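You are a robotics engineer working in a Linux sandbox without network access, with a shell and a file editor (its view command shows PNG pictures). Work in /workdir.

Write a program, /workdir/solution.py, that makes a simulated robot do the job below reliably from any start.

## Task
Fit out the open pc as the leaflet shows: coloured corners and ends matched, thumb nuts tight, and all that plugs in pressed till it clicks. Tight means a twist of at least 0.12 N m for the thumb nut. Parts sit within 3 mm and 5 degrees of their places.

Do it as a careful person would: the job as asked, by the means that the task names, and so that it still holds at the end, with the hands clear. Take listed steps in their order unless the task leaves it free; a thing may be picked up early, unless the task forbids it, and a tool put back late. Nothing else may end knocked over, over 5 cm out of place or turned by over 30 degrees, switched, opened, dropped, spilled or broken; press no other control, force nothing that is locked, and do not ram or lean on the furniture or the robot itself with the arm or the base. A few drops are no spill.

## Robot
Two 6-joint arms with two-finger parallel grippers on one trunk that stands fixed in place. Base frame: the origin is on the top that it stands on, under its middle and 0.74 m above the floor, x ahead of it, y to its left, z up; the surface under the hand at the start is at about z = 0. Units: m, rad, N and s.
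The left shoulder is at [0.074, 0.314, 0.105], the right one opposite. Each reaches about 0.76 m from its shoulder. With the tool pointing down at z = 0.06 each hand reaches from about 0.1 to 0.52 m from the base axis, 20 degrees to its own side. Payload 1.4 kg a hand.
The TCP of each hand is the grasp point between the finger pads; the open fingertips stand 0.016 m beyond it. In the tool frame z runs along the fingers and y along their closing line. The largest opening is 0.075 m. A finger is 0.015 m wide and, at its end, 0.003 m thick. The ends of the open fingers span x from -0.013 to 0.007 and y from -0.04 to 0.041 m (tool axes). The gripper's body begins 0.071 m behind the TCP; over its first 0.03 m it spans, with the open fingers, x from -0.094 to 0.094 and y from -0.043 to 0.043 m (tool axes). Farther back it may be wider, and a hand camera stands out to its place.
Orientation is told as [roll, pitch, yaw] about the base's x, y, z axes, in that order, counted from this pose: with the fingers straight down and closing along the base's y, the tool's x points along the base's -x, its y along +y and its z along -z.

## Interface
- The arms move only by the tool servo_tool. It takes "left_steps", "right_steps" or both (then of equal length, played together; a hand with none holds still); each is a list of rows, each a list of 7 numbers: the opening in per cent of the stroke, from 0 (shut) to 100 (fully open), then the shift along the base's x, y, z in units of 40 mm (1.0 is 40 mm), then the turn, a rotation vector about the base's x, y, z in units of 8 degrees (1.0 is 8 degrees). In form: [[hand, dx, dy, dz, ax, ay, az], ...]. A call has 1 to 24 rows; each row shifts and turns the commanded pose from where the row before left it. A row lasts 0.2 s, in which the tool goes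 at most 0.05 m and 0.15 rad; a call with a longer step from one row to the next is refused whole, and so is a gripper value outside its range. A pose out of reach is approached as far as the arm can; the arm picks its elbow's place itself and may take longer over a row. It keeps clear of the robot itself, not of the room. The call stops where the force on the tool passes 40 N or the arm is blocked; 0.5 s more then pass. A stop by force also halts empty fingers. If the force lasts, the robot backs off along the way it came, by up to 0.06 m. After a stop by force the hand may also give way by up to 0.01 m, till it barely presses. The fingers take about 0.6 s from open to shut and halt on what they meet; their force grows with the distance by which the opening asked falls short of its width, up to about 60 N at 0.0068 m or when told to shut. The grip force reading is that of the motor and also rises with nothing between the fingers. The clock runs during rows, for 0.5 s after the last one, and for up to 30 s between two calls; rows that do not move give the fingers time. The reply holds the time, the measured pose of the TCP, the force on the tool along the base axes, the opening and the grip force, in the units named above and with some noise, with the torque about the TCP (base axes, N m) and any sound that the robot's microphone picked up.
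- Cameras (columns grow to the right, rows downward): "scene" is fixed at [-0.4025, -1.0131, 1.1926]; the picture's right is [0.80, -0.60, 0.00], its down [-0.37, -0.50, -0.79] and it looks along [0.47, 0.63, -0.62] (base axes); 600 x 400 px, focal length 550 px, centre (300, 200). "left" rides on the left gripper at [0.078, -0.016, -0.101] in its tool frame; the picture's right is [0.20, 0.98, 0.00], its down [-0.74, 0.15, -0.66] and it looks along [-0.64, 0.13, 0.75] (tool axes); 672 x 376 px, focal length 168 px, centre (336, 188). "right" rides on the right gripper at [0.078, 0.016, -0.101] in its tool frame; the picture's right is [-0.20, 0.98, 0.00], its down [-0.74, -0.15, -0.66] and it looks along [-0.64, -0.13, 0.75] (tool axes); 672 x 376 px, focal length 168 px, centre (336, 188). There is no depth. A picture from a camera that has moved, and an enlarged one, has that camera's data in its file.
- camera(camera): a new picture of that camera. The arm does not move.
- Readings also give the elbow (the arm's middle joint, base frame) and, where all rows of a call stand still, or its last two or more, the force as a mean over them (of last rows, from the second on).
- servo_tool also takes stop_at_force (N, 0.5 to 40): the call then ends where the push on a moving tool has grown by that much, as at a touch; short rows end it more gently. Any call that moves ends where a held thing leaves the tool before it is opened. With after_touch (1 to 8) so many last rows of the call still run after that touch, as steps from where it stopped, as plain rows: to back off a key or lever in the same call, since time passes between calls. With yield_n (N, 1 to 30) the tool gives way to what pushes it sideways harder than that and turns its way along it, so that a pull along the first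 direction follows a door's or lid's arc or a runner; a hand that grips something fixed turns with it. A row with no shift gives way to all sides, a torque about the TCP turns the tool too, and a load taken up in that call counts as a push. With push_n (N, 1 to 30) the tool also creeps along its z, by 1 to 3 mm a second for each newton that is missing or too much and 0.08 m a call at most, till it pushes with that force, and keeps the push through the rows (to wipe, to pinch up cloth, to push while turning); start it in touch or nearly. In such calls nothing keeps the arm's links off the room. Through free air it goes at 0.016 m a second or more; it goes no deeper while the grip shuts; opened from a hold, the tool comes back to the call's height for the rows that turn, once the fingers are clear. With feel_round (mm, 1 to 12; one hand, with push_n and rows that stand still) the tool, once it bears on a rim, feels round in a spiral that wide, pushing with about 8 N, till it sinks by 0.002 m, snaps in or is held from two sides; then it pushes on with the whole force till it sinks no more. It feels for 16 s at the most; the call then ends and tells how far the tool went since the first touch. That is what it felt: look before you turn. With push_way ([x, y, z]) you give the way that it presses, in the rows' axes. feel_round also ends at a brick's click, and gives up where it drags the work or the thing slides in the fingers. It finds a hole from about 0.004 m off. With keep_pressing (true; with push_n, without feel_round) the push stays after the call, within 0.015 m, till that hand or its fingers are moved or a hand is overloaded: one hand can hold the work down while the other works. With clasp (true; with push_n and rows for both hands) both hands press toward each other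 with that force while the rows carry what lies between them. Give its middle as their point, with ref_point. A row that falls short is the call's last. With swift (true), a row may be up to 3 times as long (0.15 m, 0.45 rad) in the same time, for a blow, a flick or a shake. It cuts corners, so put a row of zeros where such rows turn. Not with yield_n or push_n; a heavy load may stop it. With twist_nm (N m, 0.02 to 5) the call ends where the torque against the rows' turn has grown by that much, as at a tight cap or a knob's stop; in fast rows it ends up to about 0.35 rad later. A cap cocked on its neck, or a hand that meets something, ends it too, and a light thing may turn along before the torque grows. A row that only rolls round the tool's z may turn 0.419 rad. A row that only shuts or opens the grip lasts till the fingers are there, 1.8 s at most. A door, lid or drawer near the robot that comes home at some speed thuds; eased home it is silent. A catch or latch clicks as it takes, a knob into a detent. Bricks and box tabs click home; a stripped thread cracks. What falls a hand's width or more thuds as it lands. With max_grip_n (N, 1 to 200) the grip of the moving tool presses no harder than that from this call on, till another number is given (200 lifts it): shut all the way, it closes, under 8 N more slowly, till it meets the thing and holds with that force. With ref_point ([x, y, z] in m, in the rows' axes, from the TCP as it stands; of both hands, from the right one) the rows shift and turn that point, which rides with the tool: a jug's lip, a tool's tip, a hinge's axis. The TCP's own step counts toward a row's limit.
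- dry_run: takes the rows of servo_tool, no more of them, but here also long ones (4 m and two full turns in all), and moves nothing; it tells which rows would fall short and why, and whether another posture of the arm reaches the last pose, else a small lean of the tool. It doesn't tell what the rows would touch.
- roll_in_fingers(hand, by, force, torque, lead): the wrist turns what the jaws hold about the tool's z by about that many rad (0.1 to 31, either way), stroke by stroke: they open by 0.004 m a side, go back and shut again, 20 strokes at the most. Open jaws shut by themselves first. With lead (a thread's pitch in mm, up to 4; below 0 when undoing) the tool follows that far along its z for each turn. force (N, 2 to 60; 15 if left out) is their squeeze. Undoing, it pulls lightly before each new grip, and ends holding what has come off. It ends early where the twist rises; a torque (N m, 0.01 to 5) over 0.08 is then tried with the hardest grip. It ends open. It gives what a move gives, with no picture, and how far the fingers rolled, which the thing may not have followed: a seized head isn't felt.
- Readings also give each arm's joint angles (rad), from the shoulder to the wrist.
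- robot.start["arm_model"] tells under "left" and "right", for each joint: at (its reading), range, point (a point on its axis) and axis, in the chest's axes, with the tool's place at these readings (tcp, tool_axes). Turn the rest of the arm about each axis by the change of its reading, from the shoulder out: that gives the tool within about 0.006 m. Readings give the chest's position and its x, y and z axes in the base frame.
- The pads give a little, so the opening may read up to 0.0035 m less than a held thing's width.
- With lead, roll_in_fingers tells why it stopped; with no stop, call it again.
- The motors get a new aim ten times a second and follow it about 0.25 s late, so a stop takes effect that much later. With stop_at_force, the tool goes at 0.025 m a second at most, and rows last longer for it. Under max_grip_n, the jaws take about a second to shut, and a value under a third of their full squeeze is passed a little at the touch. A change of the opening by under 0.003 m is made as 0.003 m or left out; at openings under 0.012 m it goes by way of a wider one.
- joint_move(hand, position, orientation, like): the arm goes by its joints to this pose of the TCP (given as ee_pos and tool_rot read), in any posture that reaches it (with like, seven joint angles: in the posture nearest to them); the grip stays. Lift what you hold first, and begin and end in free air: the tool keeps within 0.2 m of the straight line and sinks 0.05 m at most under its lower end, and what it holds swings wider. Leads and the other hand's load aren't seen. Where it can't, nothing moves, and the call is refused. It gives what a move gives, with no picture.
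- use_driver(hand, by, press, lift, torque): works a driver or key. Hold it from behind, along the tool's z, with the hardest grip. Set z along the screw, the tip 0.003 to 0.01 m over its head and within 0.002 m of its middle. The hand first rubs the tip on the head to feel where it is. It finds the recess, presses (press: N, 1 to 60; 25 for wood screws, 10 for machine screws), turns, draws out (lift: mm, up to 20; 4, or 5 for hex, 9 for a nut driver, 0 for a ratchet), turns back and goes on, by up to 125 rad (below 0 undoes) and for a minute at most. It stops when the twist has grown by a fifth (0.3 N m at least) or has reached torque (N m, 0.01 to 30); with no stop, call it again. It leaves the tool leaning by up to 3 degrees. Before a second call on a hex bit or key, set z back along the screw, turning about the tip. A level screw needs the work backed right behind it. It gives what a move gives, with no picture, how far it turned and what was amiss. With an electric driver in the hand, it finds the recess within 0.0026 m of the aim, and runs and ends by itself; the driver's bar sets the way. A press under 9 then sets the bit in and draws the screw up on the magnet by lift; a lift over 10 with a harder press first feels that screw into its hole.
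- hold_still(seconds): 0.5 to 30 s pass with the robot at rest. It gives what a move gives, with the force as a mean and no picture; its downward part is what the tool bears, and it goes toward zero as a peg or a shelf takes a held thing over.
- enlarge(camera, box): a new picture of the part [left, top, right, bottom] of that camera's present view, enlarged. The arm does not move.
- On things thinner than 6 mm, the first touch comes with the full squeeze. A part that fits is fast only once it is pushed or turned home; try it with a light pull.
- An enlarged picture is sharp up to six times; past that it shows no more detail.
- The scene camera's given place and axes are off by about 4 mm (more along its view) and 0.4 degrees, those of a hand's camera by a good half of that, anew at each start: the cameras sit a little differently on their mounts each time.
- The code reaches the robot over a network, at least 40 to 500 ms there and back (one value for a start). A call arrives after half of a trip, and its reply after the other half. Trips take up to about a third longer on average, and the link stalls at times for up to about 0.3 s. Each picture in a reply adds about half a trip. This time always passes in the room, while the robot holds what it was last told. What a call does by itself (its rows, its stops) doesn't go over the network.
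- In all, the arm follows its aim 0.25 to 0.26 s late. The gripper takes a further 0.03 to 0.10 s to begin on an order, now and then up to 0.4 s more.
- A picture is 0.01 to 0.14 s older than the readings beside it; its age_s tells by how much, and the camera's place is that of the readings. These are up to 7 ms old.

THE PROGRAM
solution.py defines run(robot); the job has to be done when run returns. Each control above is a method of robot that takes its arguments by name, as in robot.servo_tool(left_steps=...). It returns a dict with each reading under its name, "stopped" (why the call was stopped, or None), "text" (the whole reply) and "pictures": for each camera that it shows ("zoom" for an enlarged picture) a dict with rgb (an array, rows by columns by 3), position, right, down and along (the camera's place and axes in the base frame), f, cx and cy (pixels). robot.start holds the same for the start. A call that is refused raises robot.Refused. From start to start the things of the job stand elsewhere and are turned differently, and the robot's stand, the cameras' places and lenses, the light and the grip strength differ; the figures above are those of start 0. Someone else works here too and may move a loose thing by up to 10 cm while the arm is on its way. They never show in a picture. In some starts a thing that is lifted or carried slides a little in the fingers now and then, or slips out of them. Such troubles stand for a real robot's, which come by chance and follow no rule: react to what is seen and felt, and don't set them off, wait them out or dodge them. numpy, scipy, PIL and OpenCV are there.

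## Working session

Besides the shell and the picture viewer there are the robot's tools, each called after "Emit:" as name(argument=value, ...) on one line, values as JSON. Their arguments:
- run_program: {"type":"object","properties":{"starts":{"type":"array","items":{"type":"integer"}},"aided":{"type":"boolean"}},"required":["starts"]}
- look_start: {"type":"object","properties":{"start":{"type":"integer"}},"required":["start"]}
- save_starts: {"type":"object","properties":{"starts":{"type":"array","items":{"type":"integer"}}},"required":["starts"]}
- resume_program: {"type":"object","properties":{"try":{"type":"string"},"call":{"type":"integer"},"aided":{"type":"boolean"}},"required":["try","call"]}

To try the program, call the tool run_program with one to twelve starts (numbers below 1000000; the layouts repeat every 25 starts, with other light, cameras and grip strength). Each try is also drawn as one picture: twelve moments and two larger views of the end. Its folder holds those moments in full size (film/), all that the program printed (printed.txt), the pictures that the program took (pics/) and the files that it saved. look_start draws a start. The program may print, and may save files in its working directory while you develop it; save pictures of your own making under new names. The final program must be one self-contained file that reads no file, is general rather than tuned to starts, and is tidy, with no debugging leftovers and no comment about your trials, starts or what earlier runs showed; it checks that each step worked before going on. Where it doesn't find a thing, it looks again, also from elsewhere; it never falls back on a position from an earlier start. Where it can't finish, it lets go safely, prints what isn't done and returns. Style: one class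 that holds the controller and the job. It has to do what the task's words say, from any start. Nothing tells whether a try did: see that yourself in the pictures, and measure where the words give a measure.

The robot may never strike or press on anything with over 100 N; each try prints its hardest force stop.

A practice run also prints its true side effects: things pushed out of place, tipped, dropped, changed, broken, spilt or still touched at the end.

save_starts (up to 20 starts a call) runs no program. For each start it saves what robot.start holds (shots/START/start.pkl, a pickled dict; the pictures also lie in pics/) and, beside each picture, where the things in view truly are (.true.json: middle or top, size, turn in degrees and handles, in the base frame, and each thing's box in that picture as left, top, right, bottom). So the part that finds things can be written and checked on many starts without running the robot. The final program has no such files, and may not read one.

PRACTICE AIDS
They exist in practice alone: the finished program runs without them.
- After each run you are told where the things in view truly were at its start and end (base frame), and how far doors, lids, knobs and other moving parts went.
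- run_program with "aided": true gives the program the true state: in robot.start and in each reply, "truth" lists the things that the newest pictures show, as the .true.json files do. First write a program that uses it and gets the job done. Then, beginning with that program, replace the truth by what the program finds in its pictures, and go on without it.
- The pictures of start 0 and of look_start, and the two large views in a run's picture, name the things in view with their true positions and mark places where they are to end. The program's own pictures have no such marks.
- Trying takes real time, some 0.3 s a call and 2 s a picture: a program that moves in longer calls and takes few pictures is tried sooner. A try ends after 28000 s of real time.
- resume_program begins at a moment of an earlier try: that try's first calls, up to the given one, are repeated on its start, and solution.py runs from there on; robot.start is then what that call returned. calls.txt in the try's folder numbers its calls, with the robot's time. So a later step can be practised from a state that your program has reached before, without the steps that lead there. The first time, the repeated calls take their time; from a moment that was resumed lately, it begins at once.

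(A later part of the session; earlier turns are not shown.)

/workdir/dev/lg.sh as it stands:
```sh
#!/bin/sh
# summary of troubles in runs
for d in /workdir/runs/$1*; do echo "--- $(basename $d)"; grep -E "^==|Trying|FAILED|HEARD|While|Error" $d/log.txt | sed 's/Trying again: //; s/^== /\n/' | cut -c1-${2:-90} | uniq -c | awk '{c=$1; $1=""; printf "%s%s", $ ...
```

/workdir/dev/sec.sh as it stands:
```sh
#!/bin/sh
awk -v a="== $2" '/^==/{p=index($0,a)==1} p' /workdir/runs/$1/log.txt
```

Emit:
run_program(starts=[20,21,22,23,24,27,30,32,35,36,43,44])

```text
start 20: the program ran to its end; ended at 4270 s after 1890 calls; force stops 1, the hardest at 45 N; side effects: none; picture: runs/042_start20/film.png
truly, at the start (base frame, m): processor middle [0.185, -0.052, 0.023], turned -106.0 degrees; large heat sink middle [0.432, -0.041, 0.018], turned 175.0 degrees; white case fan middle [0.153, -0.153, 0.036], turned -106.0 degrees; power supply middle [0.579, -0.107, 0.028], turned -100.0 degrees; thumb nut middle [0.214, 0.114, 0.008], turned -118.0 degrees; thumb nut middle [0.294, -0.251, 0.008], turned 163.0 degrees; thumb nut middle [0.622, -0.173, 0.008], turned -166.0 degrees; thumb nut middle [0.341, -0.079, 0.008], turned -83.0 degrees; red cooler fan middle [0.384, -0.215, 0.008], turned 142.0 degrees; small heat sink middle [0.302, -0.172, 0.01], turned 151.0 degrees; memory module middle [0.259, 0.507, 0.029], turned -105.0 degrees; memory module middle [0.302, 0.496, 0.029], turned -105.0 degrees; graphics card middle [0.582, 0.467, 0.012], turned -52.0 degrees; network card middle [0.444, 0.558, 0.013], turned -32.0 degrees; disk drive middle [0.441, 0.46, 0.046], turned -105.0 degrees; disk drive middle [0.485, 0.449, 0.046], turned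 -105.0 degrees
truly, at the end (base frame, m): large heat sink middle [0.417, 0.216, 0.041], turned -90.0 degrees; white case fan middle [0.417, 0.294, 0.04], turned 0.0 degrees; power supply middle [0.425, 0.07, 0.034], turned 90.0 degrees; thumb nut middle [0.455, 0.178, 0.049], turned -158.0 degrees; thumb nut middle [0.38, 0.178, 0.049], turned 20.0 degrees; thumb nut middle [0.38, 0.253, 0.049], turned -65.0 degrees; thumb nut middle [0.455, 0.253, 0.049], turned 80.0 degrees; red cooler fan middle [0.417, 0.216, 0.059], turned 91.0 degrees; small heat sink middle [0.29, 0.137, 0.023], turned -90.0 degrees; memory module middle [0.39, 0.124, 0.033], turned 0.0 degrees; memory module middle [0.39, 0.15, 0.033], turned 0.0 degrees; graphics card middle [0.337, 0.24, 0.046], turned -90.0 degrees; network card middle [0.285, 0.268, 0.042], turned -90.0 degrees; disk drive middle [0.316, 0.088, 0.044], turned 0.0 degrees; disk drive middle [0.316, 0.052, 0.044], turned 0.0 degrees; two key cap middle [0.276, -0.392, 0.006], turned -108.0 degrees
RESULT 0.0:45 1.0:92/1 2.0:139/1 2.1:118 2.2:124 2.3:137/1 3.0:82 4.0:78 5.0:55 6.0:178/6 6.1:132 7.0:105 8.0:124/1 9.0:101 9.1:107 10.0:152/2 calls 1890 time 4270 cpu 140

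start 21: the program ran to its end; ended at 3414 s after 1622 calls; force stops 0; side effects: none; picture: runs/042_start21/film.png
truly, at the start (base frame, m): processor middle [0.246, -0.26, 0.023], turned -86.0 degrees; large heat sink middle [0.399, -0.24, 0.018], turned -83.0 degrees; white case fan middle [0.25, -0.366, 0.036], turned -86.0 degrees; power supply middle [0.5, -0.257, 0.028], turned -3.0 degrees; thumb nut middle [0.308, -0.399, 0.016], turned -30.0 degrees; thumb nut middle [0.639, -0.331, 0.008], turned -146.0 degrees; thumb nut middle [0.32, -0.466, 0.008], turned -65.0 degrees; red cooler fan middle [0.397, -0.402, 0.008], turned 159.0 degrees; small heat sink middle [0.525, -0.358, 0.01], turned -151.0 degrees; memory module middle [0.184, 0.248, 0.029], turned -86.0 degrees; memory module middle [0.228, 0.251, 0.029], turned -86.0 degrees; graphics card middle [0.288, 0.356, 0.038], turned -102.0 degrees; network card middle [0.481, 0.322, 0.006], turned -151.0 degrees; disk drive middle [0.371, 0.262, 0.046], turned -86.0 degrees; disk drive middle [0.417, 0.266, 0.046], turned -86.0 degrees; slotted foam holder middle [0.301, 0.257, 0.014], turned -86.0 degrees
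truly, at the end (base frame, m): large heat sink middle [0.418, 0.017, 0.041], turned -90.0 degrees; white case fan middle [0.418, 0.094, 0.04], turned 0.0 degrees; power supply middle [0.424, -0.13, 0.034], turned 90.0 degrees; thumb nut middle [0.455, 0.053, 0.049], turned 140.0 degrees; thumb nut middle [0.455, -0.022, 0.049], turned -65.0 degrees; thumb nut middle [0.38, 0.053, 0.049], turned -62.0 degrees; thumb nut middle [0.38, -0.022, 0.049], turned 29.0 degrees; red cooler fan middle [0.418, 0.017, 0.059], turned -180.0 degrees; small heat sink middle [0.289, -0.062, 0.023], turned -90.0 degrees; memory module middle [0.388, -0.075, 0.032], turned 0.0 degrees; memory module middle [0.39, -0.049, 0.033], turned 0.0 degrees; graphics card middle [0.338, 0.041, 0.046], turned -90.0 degrees; network card middle [0.286, 0.069, 0.042], turned -90.0 degrees; disk drive middle [0.315, -0.111, 0.044], turned 0.0 degrees; disk drive middle [0.315, -0.147, 0.044], turned 0.0 degrees; one key cap middle [0.279, -0.486, 0.006], turned -71.0 degrees
RESULT 0.0:45 1.0:53 2.0:126 2.1:155 2.2:131 2.3:141 3.0:54 4.0:71/1 5.0:59 6.0:83 6.1:247 7.0:96 8.0:61 9.0:53 9.1:64 10.0:59 calls 1622 time 3414 cpu 114

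start 22: the program ran to its end; ended at 3622 s after 1677 calls; force stops 3, the hardest at 43 N; side effects: none; picture: runs/042_start22/film.png
truly, at the start (base frame, m): processor middle [0.275, -0.087, 0.023], turned -90.0 degrees; large heat sink middle [0.427, -0.069, 0.018], turned -78.0 degrees; white case fan middle [0.271, -0.193, 0.036], turned -90.0 degrees; power supply middle [0.572, -0.124, 0.028], turned 93.0 degrees; thumb nut middle [0.115, -0.071, 0.008], turned -63.0 degrees; thumb nut middle [0.222, 0.161, 0.008], turned 46.0 degrees; thumb nut middle [0.51, 0.028, 0.008], turned 26.0 degrees; thumb nut middle [0.448, -0.222, 0.008], turned -166.0 degrees; red cooler fan middle [0.156, 0.089, 0.008], turned 76.0 degrees; small heat sink middle [0.465, -0.154, 0.01], turned -179.0 degrees; memory module middle [0.259, 0.475, 0.029], turned -90.0 degrees; memory module middle [0.303, 0.475, 0.029], turned -90.0 degrees; graphics card middle [0.189, 0.432, 0.008], turned 97.0 degrees; network card middle [0.18, 0.282, 0.006], turned -125.0 degrees; disk drive middle [0.447, 0.476, 0.046], turned -90.0 degrees; disk drive middle [0.493, 0.477, 0.046], turned -90.0 degrees
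truly, at the end (base frame, m): large heat sink middle [0.417, 0.215, 0.041], turned -90.0 degrees; white case fan middle [0.417, 0.294, 0.04], turned 1.0 degrees; power supply middle [0.425, 0.071, 0.034], turned 90.0 degrees; thumb nut middle [0.455, 0.178, 0.049], turned -53.0 degrees; thumb nut middle [0.455, 0.253, 0.049], turned -146.0 degrees; thumb nut middle [0.38, 0.253, 0.049], turned 68.0 degrees; thumb nut middle [0.38, 0.178, 0.049], turned -33.0 degrees; red cooler fan middle [0.417, 0.215, 0.059], turned -180.0 degrees; small heat sink middle [0.289, 0.137, 0.023], turned -90.0 degrees; memory module middle [0.389, 0.124, 0.032], turned 0.0 degrees; memory module middle [0.389, 0.15, 0.033], turned 0.0 degrees; graphics card middle [0.337, 0.24, 0.046], turned -90.0 degrees; network card middle [0.285, 0.268, 0.042], turned -91.0 degrees; disk drive middle [0.316, 0.088, 0.044], turned 1.0 degrees; disk drive middle [0.316, 0.052, 0.044], turned 0.0 degrees; two key cap middle [0.276, -0.392, 0.006], turned -108.0 degrees
RESULT 0.0:42 1.0:53 2.0:109 2.1:121 2.2:259/2 2.3:209/2 3.0:43 4.0:61 5.0:58 6.0:53 6.1:82 7.0:101 8.0:108 9.0:86 9.1:89/1 10.0:76/1 calls 1677 time 3622 cpu 126

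start 23: the program ran to its end; ended at 4927 s after 2352 calls; force stops 1, the hardest at 42 N; side effects: none; picture: runs/042_start23/film.png
truly, at the start (base frame, m): processor middle [0.258, -0.159, 0.023], turned -90.0 degrees; large heat sink middle [0.406, -0.156, 0.018], turned -71.0 degrees; white case fan middle [0.253, -0.265, 0.036], turned -90.0 degrees; power supply middle [0.561, -0.239, 0.028], turned 144.0 degrees; thumb nut middle [0.187, 0.08, 0.008], turned -140.0 degrees; thumb nut middle [0.475, -0.245, 0.008], turned -157.0 degrees; thumb nut middle [0.126, -0.144, 0.008], turned -14.0 degrees; thumb nut middle [0.18, -0.017, 0.008], turned 154.0 degrees; red cooler fan middle [0.382, -0.263, 0.008], turned -90.0 degrees; small heat sink middle [0.445, -0.338, 0.01], turned 175.0 degrees; memory module middle [0.276, 0.363, 0.029], turned -89.0 degrees; memory module middle [0.32, 0.364, 0.029], turned -89.0 degrees; graphics card middle [0.389, 0.234, 0.024], turned 0.0 degrees; network card middle [0.165, 0.311, 0.006], turned 171.0 degrees; disk drive middle [0.463, 0.367, 0.046], turned -89.0 degrees; disk drive middle [0.509, 0.367, 0.046], turned -89.0 degrees
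truly, at the end (base frame, m): large heat sink middle [0.416, 0.117, 0.041], turned -90.0 degrees; white case fan middle [0.416, 0.194, 0.04], turned 0.0 degrees; power supply middle [0.425, -0.029, 0.034], turned 91.0 degrees; thumb nut middle [0.379, 0.153, 0.049], turned -39.0 degrees; thumb nut middle [0.475, -0.245, 0.008], turned -157.0 degrees; thumb nut middle [0.454, 0.154, 0.049], turned 85.0 degrees; red cooler fan middle [0.416, 0.117, 0.059], turned -89.0 degrees; small heat sink middle [0.29, 0.037, 0.023], turned 91.0 degrees; memory module middle [0.39, 0.025, 0.032], turned 0.0 degrees; memory module middle [0.39, 0.051, 0.033], turned 0.0 degrees; graphics card middle [0.337, 0.14, 0.046], turned -90.0 degrees; network card middle [0.285, 0.169, 0.042], turned -91.0 degrees; disk drive middle [0.316, -0.011, 0.044], turned 0.0 degrees; disk drive middle [0.316, -0.047, 0.044], turned 0.0 degrees; three key cap middle [0.279, -0.436, 0.006], turned -68.0 degrees; one key cap middle [0.279, -0.386, 0.006], turned -71.0 degrees
RESULT 0.0:68 1.0:58 2.0:161/2 2.1:CAP 2.2:101 2.3:CAP 3.0:88 4.0:86 5.0:84 6.0:55 6.1:54 7.0:142 8.0:203/2 9.0:53 9.1:112 10.0:98 calls 2354 time 4926 cpu 257

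start 24: the program ran to its end; ended at 4591 s after 2112 calls; force stops 0; side effects: none; picture: runs/042_start24/film.png
truly, at the start (base frame, m): processor middle [0.262, 0.13, 0.023], turned -93.0 degrees; large heat sink middle [0.4, 0.141, 0.018], turned -93.0 degrees; white case fan middle [0.253, 0.024, 0.036], turned -93.0 degrees; power supply middle [0.498, 0.15, 0.028], turned 0.0 degrees; thumb nut middle [0.614, 0.093, 0.008], turned 51.0 degrees; thumb nut middle [0.434, 0.034, 0.008], turned -148.0 degrees; thumb nut middle [0.503, 0.337, 0.008], turned 148.0 degrees; thumb nut middle [0.159, 0.256, 0.008], turned 117.0 degrees; red cooler fan middle [0.051, 0.118, 0.008], turned 6.0 degrees; small heat sink middle [0.38, 0.037, 0.01], turned 170.0 degrees; memory module middle [0.175, 0.637, 0.029], turned -91.0 degrees; memory module middle [0.219, 0.636, 0.029], turned -91.0 degrees; graphics card middle [0.315, 0.636, 0.043], turned -91.0 degrees; network card middle [0.122, 0.583, 0.011], turned -15.0 degrees; disk drive middle [0.363, 0.635, 0.046], turned -91.0 degrees; disk drive middle [0.409, 0.634, 0.046], turned -91.0 degrees
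truly, at the end (base frame, m): large heat sink middle [0.417, 0.416, 0.041], turned -90.0 degrees; white case fan middle [0.416, 0.494, 0.04], turned 0.0 degrees; power supply middle [0.425, 0.271, 0.034], turned 90.0 degrees; thumb nut middle [0.38, 0.378, 0.049], turned 108.0 degrees; thumb nut middle [0.455, 0.379, 0.049], turned -64.0 degrees; thumb nut middle [0.38, 0.453, 0.049], turned -123.0 degrees; thumb nut middle [0.455, 0.454, 0.049], turned 175.0 degrees; red cooler fan middle [0.417, 0.416, 0.059], turned -89.0 degrees; small heat sink middle [0.29, 0.337, 0.023], turned -90.0 degrees; memory module middle [0.39, 0.351, 0.032], turned 0.0 degrees; memory module middle [0.39, 0.325, 0.032], turned 0.0 degrees; graphics card middle [0.136, -0.032, 0.008], turned 49.0 degrees; network card middle [0.285, 0.468, 0.042], turned -90.0 degrees; disk drive middle [0.316, 0.288, 0.044], turned 0.0 degrees; disk drive middle [0.316, 0.252, 0.044], turned 0.0 degrees; number pad middle [0.366, -0.29, 0.008], turned -90.0 degrees
RESULT 0.0:54 1.0:53 2.0:111 2.1:140 2.2:360/2 2.3:118 3.0:106 4.0:49 5.0:57 6.0:181/5 6.1:120/2 7.0:101 8.0:FAIL 9.0:108 9.1:112 10.0:55 calls 2112 time 4591 cpu 182

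start 27: the program ran to its end; ended at 5304 s after 2383 calls; force stops 6, the hardest at 47 N; side effects: none; picture: runs/042_start27/film.png
truly, at the start (base frame, m): large heat sink middle [0.401, -0.177, 0.018], turned -83.0 degrees; white case fan middle [0.257, -0.26, 0.036], turned -90.0 degrees; power supply middle [0.635, -0.216, 0.028], turned -10.0 degrees; thumb nut middle [0.179, 0.059, 0.008], turned -43.0 degrees; thumb nut middle [0.121, -0.033, 0.008], turned -115.0 degrees; thumb nut middle [0.384, -0.319, 0.008], turned -4.0 degrees; thumb nut middle [0.496, -0.151, 0.008], turned -138.0 degrees; red cooler fan middle [0.516, -0.278, 0.008], turned 139.0 degrees; small heat sink middle [0.187, -0.155, 0.01], turned -164.0 degrees; memory module middle [0.257, 0.367, 0.029], turned -97.0 degrees; memory module middle [0.301, 0.362, 0.029], turned -97.0 degrees; graphics card middle [0.512, 0.139, 0.008], turned 89.0 degrees; network card middle [0.198, 0.318, 0.006], turned 78.0 degrees; disk drive middle [0.444, 0.344, 0.046], turned -97.0 degrees; disk drive middle [0.489, 0.338, 0.046], turned -97.0 degrees; slotted foam holder middle [0.374, 0.353, 0.014], turned -97.0 degrees
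truly, at the end (base frame, m): large heat sink middle [0.417, 0.104, 0.041], turned -79.0 degrees; white case fan middle [0.402, 0.179, 0.04], turned 11.0 degrees; power supply middle [0.635, -0.216, 0.028], turned -10.0 degrees; thumb nut middle [0.373, 0.133, 0.049], turned -177.0 degrees; thumb nut middle [0.545, 0.191, 0.008], turned -161.0 degrees; thumb nut middle [0.462, 0.001, 0.016], turned 75.0 degrees; red cooler fan middle [0.417, 0.104, 0.059], turned 11.0 degrees; small heat sink middle [0.306, 0.002, 0.023], turned -79.0 degrees; memory module middle [0.407, 0.008, 0.032], turned 11.0 degrees; memory module middle [0.402, 0.034, 0.032], turned 11.0 degrees; graphics card middle [0.093, -0.106, 0.067], turned -9.0 degrees; network card middle [0.277, 0.13, 0.042], turned -80.0 degrees; disk drive middle [0.444, 0.344, 0.046], turned -97.0 degrees; disk drive middle [0.489, 0.339, 0.046], turned -97.0 degrees; three key cap middle [0.279, -0.436, 0.006], turned -68.0 degrees; one key cap middle [0.279, -0.386, 0.006], turned -71.0 degrees
RESULT 0.0:47 1.0:54 2.0:343/2 2.1:CAP 2.2:104 2.3:CAP 3.0:97 4.0:38 5.0:49 6.0:50 6.1:88 7.0:82 8.0:CAP calls 2386 time 5304 cpu 325

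start 30: the program ran to its end; ended at 4654 s after 2403 calls; force stops 0; side effects: none; picture: runs/042_start30/film.png
truly, at the start (base frame, m): processor middle [0.261, -0.154, 0.023], turned -90.0 degrees; large heat sink middle [0.41, -0.164, 0.018], turned -90.0 degrees; white case fan middle [0.257, -0.26, 0.036], turned -90.0 degrees; power supply middle [0.504, -0.137, 0.028], turned -1.0 degrees; thumb nut middle [0.212, 0.003, 0.008], turned -167.0 degrees; thumb nut middle [0.166, 0.084, 0.008], turned -144.0 degrees; red cooler fan middle [0.486, -0.264, 0.008], turned 127.0 degrees; small heat sink middle [0.116, -0.149, 0.01], turned 83.0 degrees; memory module middle [0.271, 0.36, 0.029], turned -89.0 degrees; memory module middle [0.315, 0.36, 0.029], turned -89.0 degrees; graphics card middle [0.182, 0.182, 0.008], turned -12.0 degrees; network card middle [0.171, 0.36, 0.006], turned -108.0 degrees; disk drive middle [0.459, 0.362, 0.046], turned -89.0 degrees; disk drive middle [0.505, 0.363, 0.046], turned -89.0 degrees; slotted foam holder middle [0.389, 0.361, 0.014], turned -89.0 degrees; plus key cap middle [0.424, -0.381, 0.006], turned -82.0 degrees
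truly, at the end (base frame, m): large heat sink middle [0.419, 0.115, 0.041], turned -90.0 degrees; white case fan middle [0.419, 0.193, 0.04], turned 0.0 degrees; power supply middle [0.425, -0.03, 0.034], turned -90.0 degrees; thumb nut middle [0.456, 0.078, 0.049], turned -13.0 degrees; thumb nut middle [0.456, 0.153, 0.049], turned 98.0 degrees; red cooler fan middle [0.419, 0.115, 0.059], turned 0.0 degrees; small heat sink middle [0.29, 0.037, 0.023], turned 90.0 degrees; memory module middle [0.391, 0.024, 0.032], turned 0.0 degrees; memory module middle [0.39, 0.05, 0.032], turned 0.0 degrees; graphics card middle [0.338, 0.14, 0.046], turned -90.0 degrees; network card middle [0.286, 0.168, 0.042], turned -91.0 degrees; disk drive middle [0.316, -0.012, 0.044], turned 0.0 degrees; disk drive middle [0.316, -0.048, 0.044], turned 0.0 degrees; three key cap middle [0.279, -0.436, 0.006], turned -68.0 degrees; one key cap middle [0.279, -0.386, 0.006], turned -71.0 degrees; two key cap middle [0.276, -0.492, 0.006], turned -108.0 degrees
RESULT 0.0:117 1.0:60 2.0:241/2 2.1:319/3 2.2:CAP 2.3:CAP 3.0:127 4.0:49 5.0:51 6.0:52 6.1:50 7.0:112 8.0:75 9.0:57 9.1:61 10.0:58 calls 2405 time 4654 cpu 281

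start 32: the program ran to its end; ended at 3570 s after 1475 calls; force stops 0; side effects: none; picture: runs/042_start32/film.png
truly, at the start (base frame, m): large heat sink middle [0.41, -0.173, 0.018], turned -89.0 degrees; white case fan middle [0.228, -0.289, 0.036], turned -91.0 degrees; power supply middle [0.499, -0.144, 0.028], turned -1.0 degrees; thumb nut middle [0.473, -0.292, 0.008], turned 169.0 degrees; thumb nut middle [0.389, -0.315, 0.008], turned 65.0 degrees; thumb nut middle [0.218, 0.016, 0.008], turned 81.0 degrees; thumb nut middle [0.555, -0.255, 0.008], turned 145.0 degrees; red cooler fan middle [0.03, -0.161, 0.008], turned -100.0 degrees; small heat sink middle [0.652, -0.289, 0.01], turned 68.0 degrees; memory module middle [0.229, 0.372, 0.029], turned -85.0 degrees; memory module middle [0.273, 0.376, 0.029], turned -85.0 degrees; graphics card middle [0.452, 0.276, 0.008], turned 15.0 degrees; network card middle [0.176, 0.371, 0.011], turned -22.0 degrees; disk drive middle [0.416, 0.388, 0.046], turned -85.0 degrees; disk drive middle [0.462, 0.391, 0.046], turned -85.0 degrees; plus key cap middle [0.424, -0.381, 0.006], turned -82.0 degrees
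truly, at the end (base frame, m): large heat sink middle [0.417, 0.116, 0.041], turned -90.0 degrees; white case fan middle [0.418, 0.193, 0.04], turned 0.0 degrees; power supply middle [0.425, -0.029, 0.034], turned -90.0 degrees; thumb nut middle [0.38, 0.153, 0.049], turned -56.0 degrees; thumb nut middle [0.455, 0.153, 0.049], turned 36.0 degrees; thumb nut middle [0.455, 0.078, 0.049], turned -49.0 degrees; thumb nut middle [0.38, 0.078, 0.049], turned -15.0 degrees; red cooler fan middle [0.417, 0.116, 0.059], turned 0.0 degrees; small heat sink middle [0.29, 0.037, 0.023], turned -90.0 degrees; memory module middle [0.39, 0.025, 0.032], turned 0.0 degrees; memory module middle [0.389, 0.051, 0.032], turned 0.0 degrees; graphics card middle [0.337, 0.14, 0.046], turned -90.0 degrees; network card middle [0.285, 0.168, 0.042], turned -90.0 degrees; disk drive middle [0.316, -0.012, 0.044], turned 0.0 degrees; disk drive middle [0.316, -0.048, 0.044], turned 0.0 degrees; one key cap middle [0.279, -0.386, 0.006], turned -71.0 degrees
RESULT 0.0:49 1.0:65 2.0:128 2.1:130 2.2:120 2.3:141 3.0:95/2 4.0:78 5.0:53 6.0:70 6.1:42 7.0:95 8.0:103 9.0:53 9.1:55 10.0:75/1 calls 1475 time 3570 cpu 117

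start 35: the program ran to its end; ended at 3580 s after 1627 calls; force stops 0; side effects: none; picture: runs/042_start35/film.png
truly, at the start (base frame, m): processor middle [0.261, -0.054, 0.023], turned -90.0 degrees; large heat sink middle [0.405, -0.037, 0.018], turned -88.0 degrees; white case fan middle [0.257, -0.16, 0.036], turned -90.0 degrees; power supply middle [0.503, -0.06, 0.028], turned 0.0 degrees; thumb nut middle [0.368, -0.126, 0.008], turned -108.0 degrees; thumb nut middle [0.1, -0.12, 0.008], turned 43.0 degrees; thumb nut middle [0.157, 0.08, 0.008], turned 75.0 degrees; thumb nut middle [0.178, -0.029, 0.008], turned -91.0 degrees; red cooler fan middle [0.41, -0.219, 0.008], turned 70.0 degrees; small heat sink middle [0.427, -0.134, 0.01], turned -43.0 degrees; graphics card middle [0.284, 0.455, 0.043], turned -100.0 degrees; network card middle [0.428, 0.459, 0.01], turned -87.0 degrees; disk drive middle [0.332, 0.446, 0.046], turned -100.0 degrees; disk drive middle [0.377, 0.438, 0.046], turned -100.0 degrees; plus key cap middle [0.424, -0.281, 0.006], turned -82.0 degrees; nine key cap middle [0.422, -0.337, 0.006], turned -81.0 degrees
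truly, at the end (base frame, m): large heat sink middle [0.418, 0.216, 0.041], turned -90.0 degrees; white case fan middle [0.417, 0.294, 0.04], turned 0.0 degrees; power supply middle [0.426, 0.071, 0.034], turned 90.0 degrees; thumb nut middle [0.381, 0.178, 0.049], turned 59.0 degrees; thumb nut middle [0.456, 0.179, 0.049], turned -56.0 degrees; thumb nut middle [0.38, 0.253, 0.049], turned -29.0 degrees; thumb nut middle [0.455, 0.254, 0.049], turned 80.0 degrees; red cooler fan middle [0.418, 0.216, 0.059], turned 90.0 degrees; small heat sink middle [0.29, 0.137, 0.023], turned -90.0 degrees; memory module middle [0.39, 0.125, 0.032], turned 0.0 degrees; memory module middle [0.39, 0.151, 0.032], turned 0.0 degrees; graphics card middle [0.338, 0.24, 0.046], turned -90.0 degrees; network card middle [0.286, 0.269, 0.042], turned -91.0 degrees; disk drive middle [0.316, 0.052, 0.044], turned 1.0 degrees; disk drive middle [0.316, 0.088, 0.044], turned 1.0 degrees; slotted foam holder middle [0.263, 0.458, 0.014], turned -100.0 degrees
RESULT 0.0:46 1.0:57 2.0:109 2.1:113 2.2:123 2.3:127 3.0:79 4.0:77 5.0:50 6.0:111/1 6.1:112 7.0:159/1 8.0:76 9.0:50 9.1:59 10.0:155/2 calls 1627 time 3580 cpu 127

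start 36: the program ran to its end; ended at 4623 s after 2442 calls; force stops 0; side effects: none; picture: runs/042_start36/film.png
truly, at the start (base frame, m): large heat sink middle [0.401, 0.146, 0.018], turned -91.0 degrees; white case fan middle [0.257, 0.04, 0.036], turned -90.0 degrees; power supply middle [0.519, 0.106, 0.028], turned 111.0 degrees; thumb nut middle [0.055, 0.167, 0.008], turned 91.0 degrees; thumb nut middle [0.176, 0.298, 0.008], turned -180.0 degrees; thumb nut middle [0.187, 0.133, 0.008], turned 177.0 degrees; thumb nut middle [0.661, 0.1, 0.008], turned -8.0 degrees; red cooler fan middle [0.393, 0.006, 0.008], turned -73.0 degrees; small heat sink middle [0.502, -0.016, 0.01], turned 179.0 degrees; memory module middle [0.236, 0.616, 0.029], turned -91.0 degrees; memory module middle [0.28, 0.616, 0.029], turned -91.0 degrees; graphics card middle [0.17, 0.617, 0.008], turned -112.0 degrees; network card middle [0.164, 0.48, 0.006], turned 7.0 degrees; disk drive middle [0.424, 0.615, 0.046], turned -91.0 degrees; disk drive middle [0.47, 0.614, 0.046], turned -91.0 degrees; number pad middle [0.366, -0.29, 0.008], turned -90.0 degrees
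truly, at the end (base frame, m): large heat sink middle [0.418, 0.415, 0.041], turned -90.0 degrees; white case fan middle [0.419, 0.493, 0.04], turned 0.0 degrees; power supply middle [0.519, 0.106, 0.028], turned 111.0 degrees; thumb nut middle [0.456, 0.452, 0.049], turned -113.0 degrees; thumb nut middle [0.381, 0.452, 0.049], turned 79.0 degrees; thumb nut middle [0.449, 0.342, 0.034], turned 156.0 degrees; red cooler fan middle [0.418, 0.415, 0.059], turned -180.0 degrees; small heat sink middle [0.29, 0.336, 0.023], turned -90.0 degrees; memory module middle [0.391, 0.323, 0.032], turned 0.0 degrees; memory module middle [0.28, 0.616, 0.029], turned -91.0 degrees; graphics card middle [0.338, 0.439, 0.046], turned -90.0 degrees; network card middle [0.286, 0.468, 0.042], turned -90.0 degrees; disk drive middle [0.316, 0.287, 0.044], turned 0.0 degrees; disk drive middle [0.147, -0.026, 0.05], turned 134.0 degrees; open pc middle [0.368, 0.369, 0.02], turned -90.0 degrees; number pad middle [0.366, -0.29, 0.008], turned -90.0 degrees
RESULT 0.0:40 1.0:55 2.0:95 2.1:CAP 2.2:135 2.3:CAP 3.0:49 4.0:38 5.0:53 6.0:CAP 6.1:141 7.0:96 8.0:106 9.0:145/4 9.1:CAP calls 2446 time 4623 cpu 262

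start 43: the program ran to its end; ended at 4818 s after 2440 calls; force stops 7, the hardest at 40 N; side effects: none; picture: runs/042_start43/film.png
truly, at the start (base frame, m): processor middle [0.182, 0.026, 0.023], turned -87.0 degrees; large heat sink middle [0.411, 0.034, 0.018], turned -82.0 degrees; white case fan middle [0.183, -0.08, 0.036], turned -87.0 degrees; power supply middle [0.505, 0.052, 0.028], turned 1.0 degrees; thumb nut middle [0.154, 0.318, 0.008], turned -46.0 degrees; thumb nut middle [0.348, -0.113, 0.008], turned -127.0 degrees; thumb nut middle [0.498, 0.134, 0.008], turned 100.0 degrees; thumb nut middle [0.163, 0.247, 0.008], turned -133.0 degrees; red cooler fan middle [0.535, -0.115, 0.008], turned -48.0 degrees; small heat sink middle [0.572, -0.005, 0.01], turned -8.0 degrees; memory module middle [0.133, 0.514, 0.029], turned -91.0 degrees; memory module middle [0.177, 0.513, 0.029], turned -91.0 degrees; graphics card middle [0.092, 0.596, 0.013], turned -127.0 degrees; network card middle [0.218, 0.516, 0.039], turned -91.0 degrees; disk drive middle [0.321, 0.51, 0.046], turned -91.0 degrees; disk drive middle [0.367, 0.509, 0.046], turned -91.0 degrees
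truly, at the end (base frame, m): large heat sink middle [0.417, 0.316, 0.041], turned -90.0 degrees; white case fan middle [0.418, 0.393, 0.04], turned -179.0 degrees; power supply middle [0.41, 0.053, 0.028], turned 0.0 degrees; thumb nut middle [0.456, 0.353, 0.049], turned -144.0 degrees; thumb nut middle [0.381, 0.353, 0.049], turned 102.0 degrees; thumb nut middle [0.456, 0.278, 0.049], turned 77.0 degrees; red cooler fan middle [0.314, 0.029, 0.008], turned 43.0 degrees; small heat sink middle [0.098, 0.099, 0.01], turned -137.0 degrees; memory module middle [0.39, 0.25, 0.033], turned 0.0 degrees; memory module middle [0.39, 0.224, 0.032], turned 0.0 degrees; graphics card middle [0.354, -0.078, 0.008], turned -2.0 degrees; network card middle [0.286, 0.368, 0.042], turned -90.0 degrees; disk drive middle [0.346, 0.502, 0.046], turned -96.0 degrees; disk drive middle [0.391, 0.497, 0.046], turned -96.0 degrees; slotted foam holder middle [0.276, 0.509, 0.014], turned -96.0 degrees; number pad middle [0.366, -0.39, 0.008], turned -90.0 degrees
RESULT 0.0:48 1.0:53 2.0:119 2.1:150 2.2:201/1 2.3:154 3.0:CAP 4.0:CAP 5.0:62 6.0:97 6.1:103 7.0:361/1 8.0:CAP calls 2443 time 4818 cpu 207

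start 44: the program ran to its end; ended at 3578 s after 1564 calls; force stops 0; side effects: none; picture: runs/042_start44/film.png
truly, at the start (base frame, m): processor middle [0.261, -0.154, 0.023], turned -90.0 degrees; large heat sink middle [0.418, -0.194, 0.018], turned -87.0 degrees; white case fan middle [0.257, -0.26, 0.036], turned -90.0 degrees; power supply middle [0.52, -0.332, 0.028], turned -94.0 degrees; thumb nut middle [0.203, 0.039, 0.008], turned -9.0 degrees; thumb nut middle [0.515, 0.033, 0.008], turned 89.0 degrees; thumb nut middle [0.191, -0.347, 0.008], turned 36.0 degrees; thumb nut middle [0.328, -0.144, 0.015], turned 2.0 degrees; red cooler fan middle [0.149, -0.222, 0.008], turned -168.0 degrees; small heat sink middle [0.619, -0.231, 0.01], turned -169.0 degrees; memory module middle [0.218, 0.352, 0.029], turned -79.0 degrees; memory module middle [0.261, 0.36, 0.029], turned -79.0 degrees; graphics card middle [0.355, 0.379, 0.043], turned -79.0 degrees; network card middle [0.175, 0.117, 0.006], turned -79.0 degrees; disk drive middle [0.403, 0.387, 0.046], turned -79.0 degrees; disk drive middle [0.448, 0.395, 0.046], turned -79.0 degrees
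truly, at the end (base frame, m): large heat sink middle [0.419, 0.117, 0.041], turned -89.0 degrees; white case fan middle [0.419, 0.194, 0.04], turned 0.0 degrees; power supply middle [0.426, -0.029, 0.034], turned -90.0 degrees; thumb nut middle [0.456, 0.079, 0.049], turned -62.0 degrees; thumb nut middle [0.381, 0.154, 0.049], turned 117.0 degrees; thumb nut middle [0.456, 0.154, 0.049], turned -104.0 degrees; thumb nut middle [0.381, 0.079, 0.049], turned -123.0 degrees; red cooler fan middle [0.419, 0.117, 0.059], turned -179.0 degrees; small heat sink middle [0.291, 0.038, 0.023], turned 90.0 degrees; memory module middle [0.391, 0.025, 0.032], turned 0.0 degrees; memory module middle [0.39, 0.051, 0.032], turned 0.0 degrees; graphics card middle [0.339, 0.141, 0.046], turned -90.0 degrees; network card middle [0.287, 0.169, 0.042], turned -90.0 degrees; disk drive middle [0.317, -0.011, 0.044], turned 0.0 degrees; disk drive middle [0.317, -0.047, 0.044], turned 0.0 degrees; three key cap middle [0.279, -0.436, 0.006], turned -68.0 degrees
RESULT 0.0:53 1.0:54 2.0:131 2.1:130 2.2:146 2.3:192 3.0:92 4.0:121 5.0:59 6.0:58 6.1:63 7.0:120/1 8.0:45 9.0:56 9.1:59 10.0:58 calls 1564 time 3578 cpu 127
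```

```bash
cd /workdir; sh dev/lg.sh 042 90
```

```text
--- 042_start20
; 0.0 processor
 1.0 large heat sink; the large heat sink slipped out of the fingers.
 2.0 thumb nut; the right arm was held up (right hand out of reach, approached as far as the arm can).
 2.3 thumb nut; the right arm was held up (stopped in row 4 (right hand): the force on the tool passed its
 6.0 memory module; there is no clear way for the right arm. x6
 8.0 graphics card; there is no clear way for the left arm.
 10.0 power supply; the seat of the power supply could not be made out. x2;
--- 042_start21
; 0.0 processor
 4.0 small heat sink; the small heat sink was missed by the fingers.
--- 042_start22
; 0.0 processor
 2.2 thumb nut; the thumb nut does not sit well.; the thumb nut is not where it was.
 2.3 thumb nut; the right arm was held up (stopped in row 6 (right hand): the force on the tool passed its; While clearing the hands, the right arm was held up (stopped in row 4 (right hand): the fo; [752] HEARD thud; the thumb nut slipped out of the fingers.
 9.1 disk drive; row 16 steps farther than a row can; nothing moved.
 10.0 power supply; the left arm was held up (left hand out of reach, approached as far as the arm can).;
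--- 042_start23
; 0.0 processor
 2.0 thumb nut; there is no clear way for the right arm.; the thumb nut could not be got at.; While clearing the hands, the right arm was held up (right hand out of reach, approached a
 2.1 thumb nut; the right arm was held up (right hand out of reach, approached as far as the arm can).; there is no clear way for the left arm.; the right arm was held up (right hand out of reach, approached as far as the arm can).; While clearing the hands, the right arm was held up (right hand out of reach, approached a; the thumb nut is not to be seen in its seat.; the thumb nut is not where it was. x3; the thumb nut does not sit well.; FAILED thumb nut Budget('calls')
 2.3 thumb nut; the thumb nut is not where it was. x4; FAILED thumb nut Budget('calls')
 8.0 graphics card; the graphics card could not be got at.; there is no clear way for the right arm.
--- 042_start24
; 0.0 processor
 2.2 thumb nut; the thumb nut does not sit well.; the thumb nut is not where it was.
 6.0 memory module; there is no clear way for the right arm. x4; the right hand could not get at the memory module.
 6.1 memory module; there is no clear way for the right arm. x2
 8.0 graphics card; the graphics card slipped out of the fingers.; there is no clear way for the right arm. x12; FAILED graphics card Trouble(Trouble('there is no clear way for the right arm'))
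--- 042_start27
; 0.0 processor
 2.0 thumb nut; the thumb nut is not to be seen in its seat.; the left arm was held up (left hand out of reach, approached as far as the arm can).
 2.1 thumb nut; the thumb nut is not where it was.; the thumb nut is not to be seen in its seat.; the thumb nut is not where it was.; the left arm was held up (left hand out of reach, approached as far as the arm can).; FAILED thumb nut Budget('calls')
 2.3 thumb nut; the right arm was held up (stopped in row 4 (right hand): the force on the tool passed its; [1145] HEARD thud, thud; While clearing the hands, the right arm was held up (stopped in row 4 (right hand): the fo; the right arm was held up (stopped in row 10 (right hand): the force on the tool passed it; While clearing the hands, the right arm was held up (stopped in row 8 (right hand): the fo; the thumb nut slipped out of the fingers.; the thumb nut lies where no grip was found for it.; the thumb nut was missed by the fingers.; the thumb nut lies where no grip was found for it.; the left arm was held up (left hand out of reach, approached as far as the arm can). x2; FAILED thumb nut Budget('calls')
 8.0 graphics card; the graphics card slipped out of the fingers.; the graphics card is not where it was.; the graphics card could not be got at.; the graphics card is not where it was.; there is no clear way for the right arm. x4; FAILED graphics card Budget('calls');
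--- 042_start30
; 0.0 processor
 2.0 thumb nut; the right arm was held up (right hand out of reach, approached as far as the arm can).; the thumb nut does not sit well.
 2.1 thumb nut; the thumb nut is not to be seen in its seat.; the thumb nut was missed by the fingers.; the thumb nut lies where no grip was found for it.
 2.2 thumb nut; the thumb nut is not where it was. x2; the thumb nut lies where no grip was found for it. x2; FAILED thumb nut Budget('calls')
 2.3 thumb nut; the thumb nut was missed by the fingers.; the thumb nut is not where it was.; there is no clear way for the right arm. x4; the thumb nut is not where it was. x3; FAILED thumb nut Budget('calls')
--- 042_start32
; 0.0 processor
 3.0 red cooler fan; there is no clear way for the right arm. x2
 10.0 power supply; the power supply is not where it was.;
--- 042_start35
; 0.0 processor
 6.0 memory module; there is no clear way for the right arm.
 7.0 network card; the network card is not where it was.
 10.0 power supply; the seat of the power supply could not be made out. x2;
--- 042_start36
; 0.0 processor
 2.1 thumb nut; the thumb nut is not where it was.; the thumb nut is not to be seen in its seat.; the thumb nut is not where it was. x2; FAILED thumb nut Budget('calls')
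 2.3 thumb nut; the thumb nut lies where no grip was found for it.; the thumb nut is not where it was. x2; the thumb nut lies where no grip was found for it.; the thumb nut is not where it was.; FAILED thumb nut Budget('calls')
 6.0 memory module; the left arm was held up (left hand out of reach, approached as far as the arm can).; there is no clear way for the left arm.; FAILED memory module Budget('calls')
 9.0 disk drive; there is no clear way for the right arm. x4
 9.1 disk drive; FAILED disk drive Budget('calls');
--- 042_start43
; 0.0 processor
 2.2 thumb nut; [539] HEARD thud; the thumb nut slipped out of the fingers.
 3.0 red cooler fan; the red cooler fan is not where it was.; the red cooler fan does not go home.; FAILED red cooler fan Budget('calls')
 4.0 small heat sink; the small heat sink slipped out of the fingers.; the small heat sink does not go home.; FAILED small heat sink Budget('calls')
 7.0 network card; the network card does not go home.
 8.0 graphics card; FAILED graphics card Budget('calls');
--- 042_start44
; 0.0 processor
 7.0 network card; the network card slipped out of the fingers.
```

```bash
cd /workdir
f() { sh dev/sec.sh 042_start$1 $2 | grep -v "register\|anchored\|   press\|stroke " | cut -c1-${3:-170}; }; f 22 2.2 | head -60
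```

```text
== 2.2 thumb nut
[445] plan thumb nut holds [1, 2] ends [0.4 1.9] cost 5.9 left insert
[445] plan thumb nut holds [0, 4] ends [0.4 1.9] cost 7.1 right hand_over
[450] inspect thumb nut found 0.42 look 0.39 [-2.6 -1.4  0.9 -0.3 -5.3 -2. ] at [526.5  35.9   5.4] rivals 0.10 1.07
[450] plan thumb nut holds [1, 1] ends [0.4 1.9] cost 5.9 left insert
[450] plan thumb nut holds [0, 4] ends [0.4 1.9] cost 7.1 right hand_over
[454] inspect thumb nut found 0.48 look 0.44 [ 2.7 -0.1  1.7 -1.9  2.2  2.2] at [525.9  33.1   7.5] rivals 0.15
[465] load thumb nut views 1 found 0.35 width 9.7 [-0.3  7.8  0.3  1.9  0.8  8.6]
[465] plan thumb nut holds [1] ends [0.4 1.9] cost 1.2 left insert
[471] load thumb nut views 2 found 0.16 width 9.7 [ 0.7 -3.4  0.6 -0.6  0.3  0.4]
[478] load thumb nut views 2 found 0.15 width 9.7 [ 0.8 -2.3  0.7 -1.1  0.3  1.7]
[487] touch [-0.   0.   0.1  0.1  0.1 -2.7] F [-0.2 -0.9  0.9] 
[487]   seen [-0.   0.   0.1  0.1  0.1 -2.7] height -2.7 peck [0. 0.]
[488] pressed 8 F [1.  0.4 3.2] silent
[493] seated thumb nut views 2 found 0.22 [ -6.8   1.4   0.5  -4.3  -4.  -15.7]
Trying again: the thumb nut does not sit well.
[500] plan thumb nut holds [15, 0] ends [0.4 1.9] cost 1.1 left insert
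[505] inspect thumb nut found 0.32 look 0.36 [-47.2 143.2  19.2  -4.2  -2.6  43.6] at [377.1 255.9  57.8] rivals 0.42 1.00
Trying again: the thumb nut is not where it was.
[524] look_for thumb nut 4 [375.2 269.1  22.4] up [-0.5 -0.   0.9] merit 0.18
[544] look_for thumb nut 6 [372.  250.8  68.5] up [-0.4  0.  -0.9] merit 0.20
[565] look_for thumb nut 6 [372.  250.8  68.5] up [-0.4  0.  -0.9] merit 0.20
[604] look_for thumb nut 12 [376.2 268.5  14.3] up [-0.4 -0.   0.9] merit 0.22
[604] plan thumb nut holds [10, 0] ends [0.6 1.9] cost 2.2 left insert
[609] inspect thumb nut found 0.39 look 0.32 [-1.9 -0.1  0.6 -1.5 -2.   5.3] at [374.3 267.3  19.7] rivals 0.03 0.66
[609] plan thumb nut holds [18, 0] ends [0.7 2.2] cost 1.8 left insert
[613] inspect thumb nut found 0.37 look 0.29 [ 0.4  0.3 -0.2  0.8 -0.1 -1.7] at [374.1 267.3  20.4] rivals 0.05 0.76
[622] load thumb nut views 1 found 0.42 width 15.2 [ 1.3  2.8 -0.9 -1.2  0.5  1.3]
[622] plan thumb nut holds [1] ends [0.6 2.2] cost 1.0 left insert
[628] load thumb nut views 2 found 0.53 width 15.2 [-0.3 -1.7  0.2  0.8 -0.2 -0.8]
[632] load thumb nut views 2 found 0.50 width 15.2 [-0.4  0.1  0.3 -0.1 -0.2  0. ]
[640] touch [ 0.3 -0.1  0.   0.1  0.2  3.7] F [-1.2  0.5  6.1] 
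[640]   seen [ 0.3 -0.1  0.   0.1  0.2  3.7] height 3.7 peck [0. 0.]
[641] pressed 8 F [-0.6 -1.6  7.2] silent
[646] seated thumb nut views 2 found 0.57 [ 0.   0.3 -0.1 -0.2  0.1  4.4]
[646] strokes left tilt 0 run 18
[692] STOPPED stopped in row 21 (left hand): the torque grew by the amount asked; the commanded pose is now the measured one
[697] STOPPED stopped in row 4 (left hand): the torque grew by the amount asked; the commanded pose is now the measured one
[700] tightened: left -0.5 stops 2
[704] seated thumb nut views 2 found 0.42 [-0.2  0.1 -0.  -0.1  0.1 -0.3]
```

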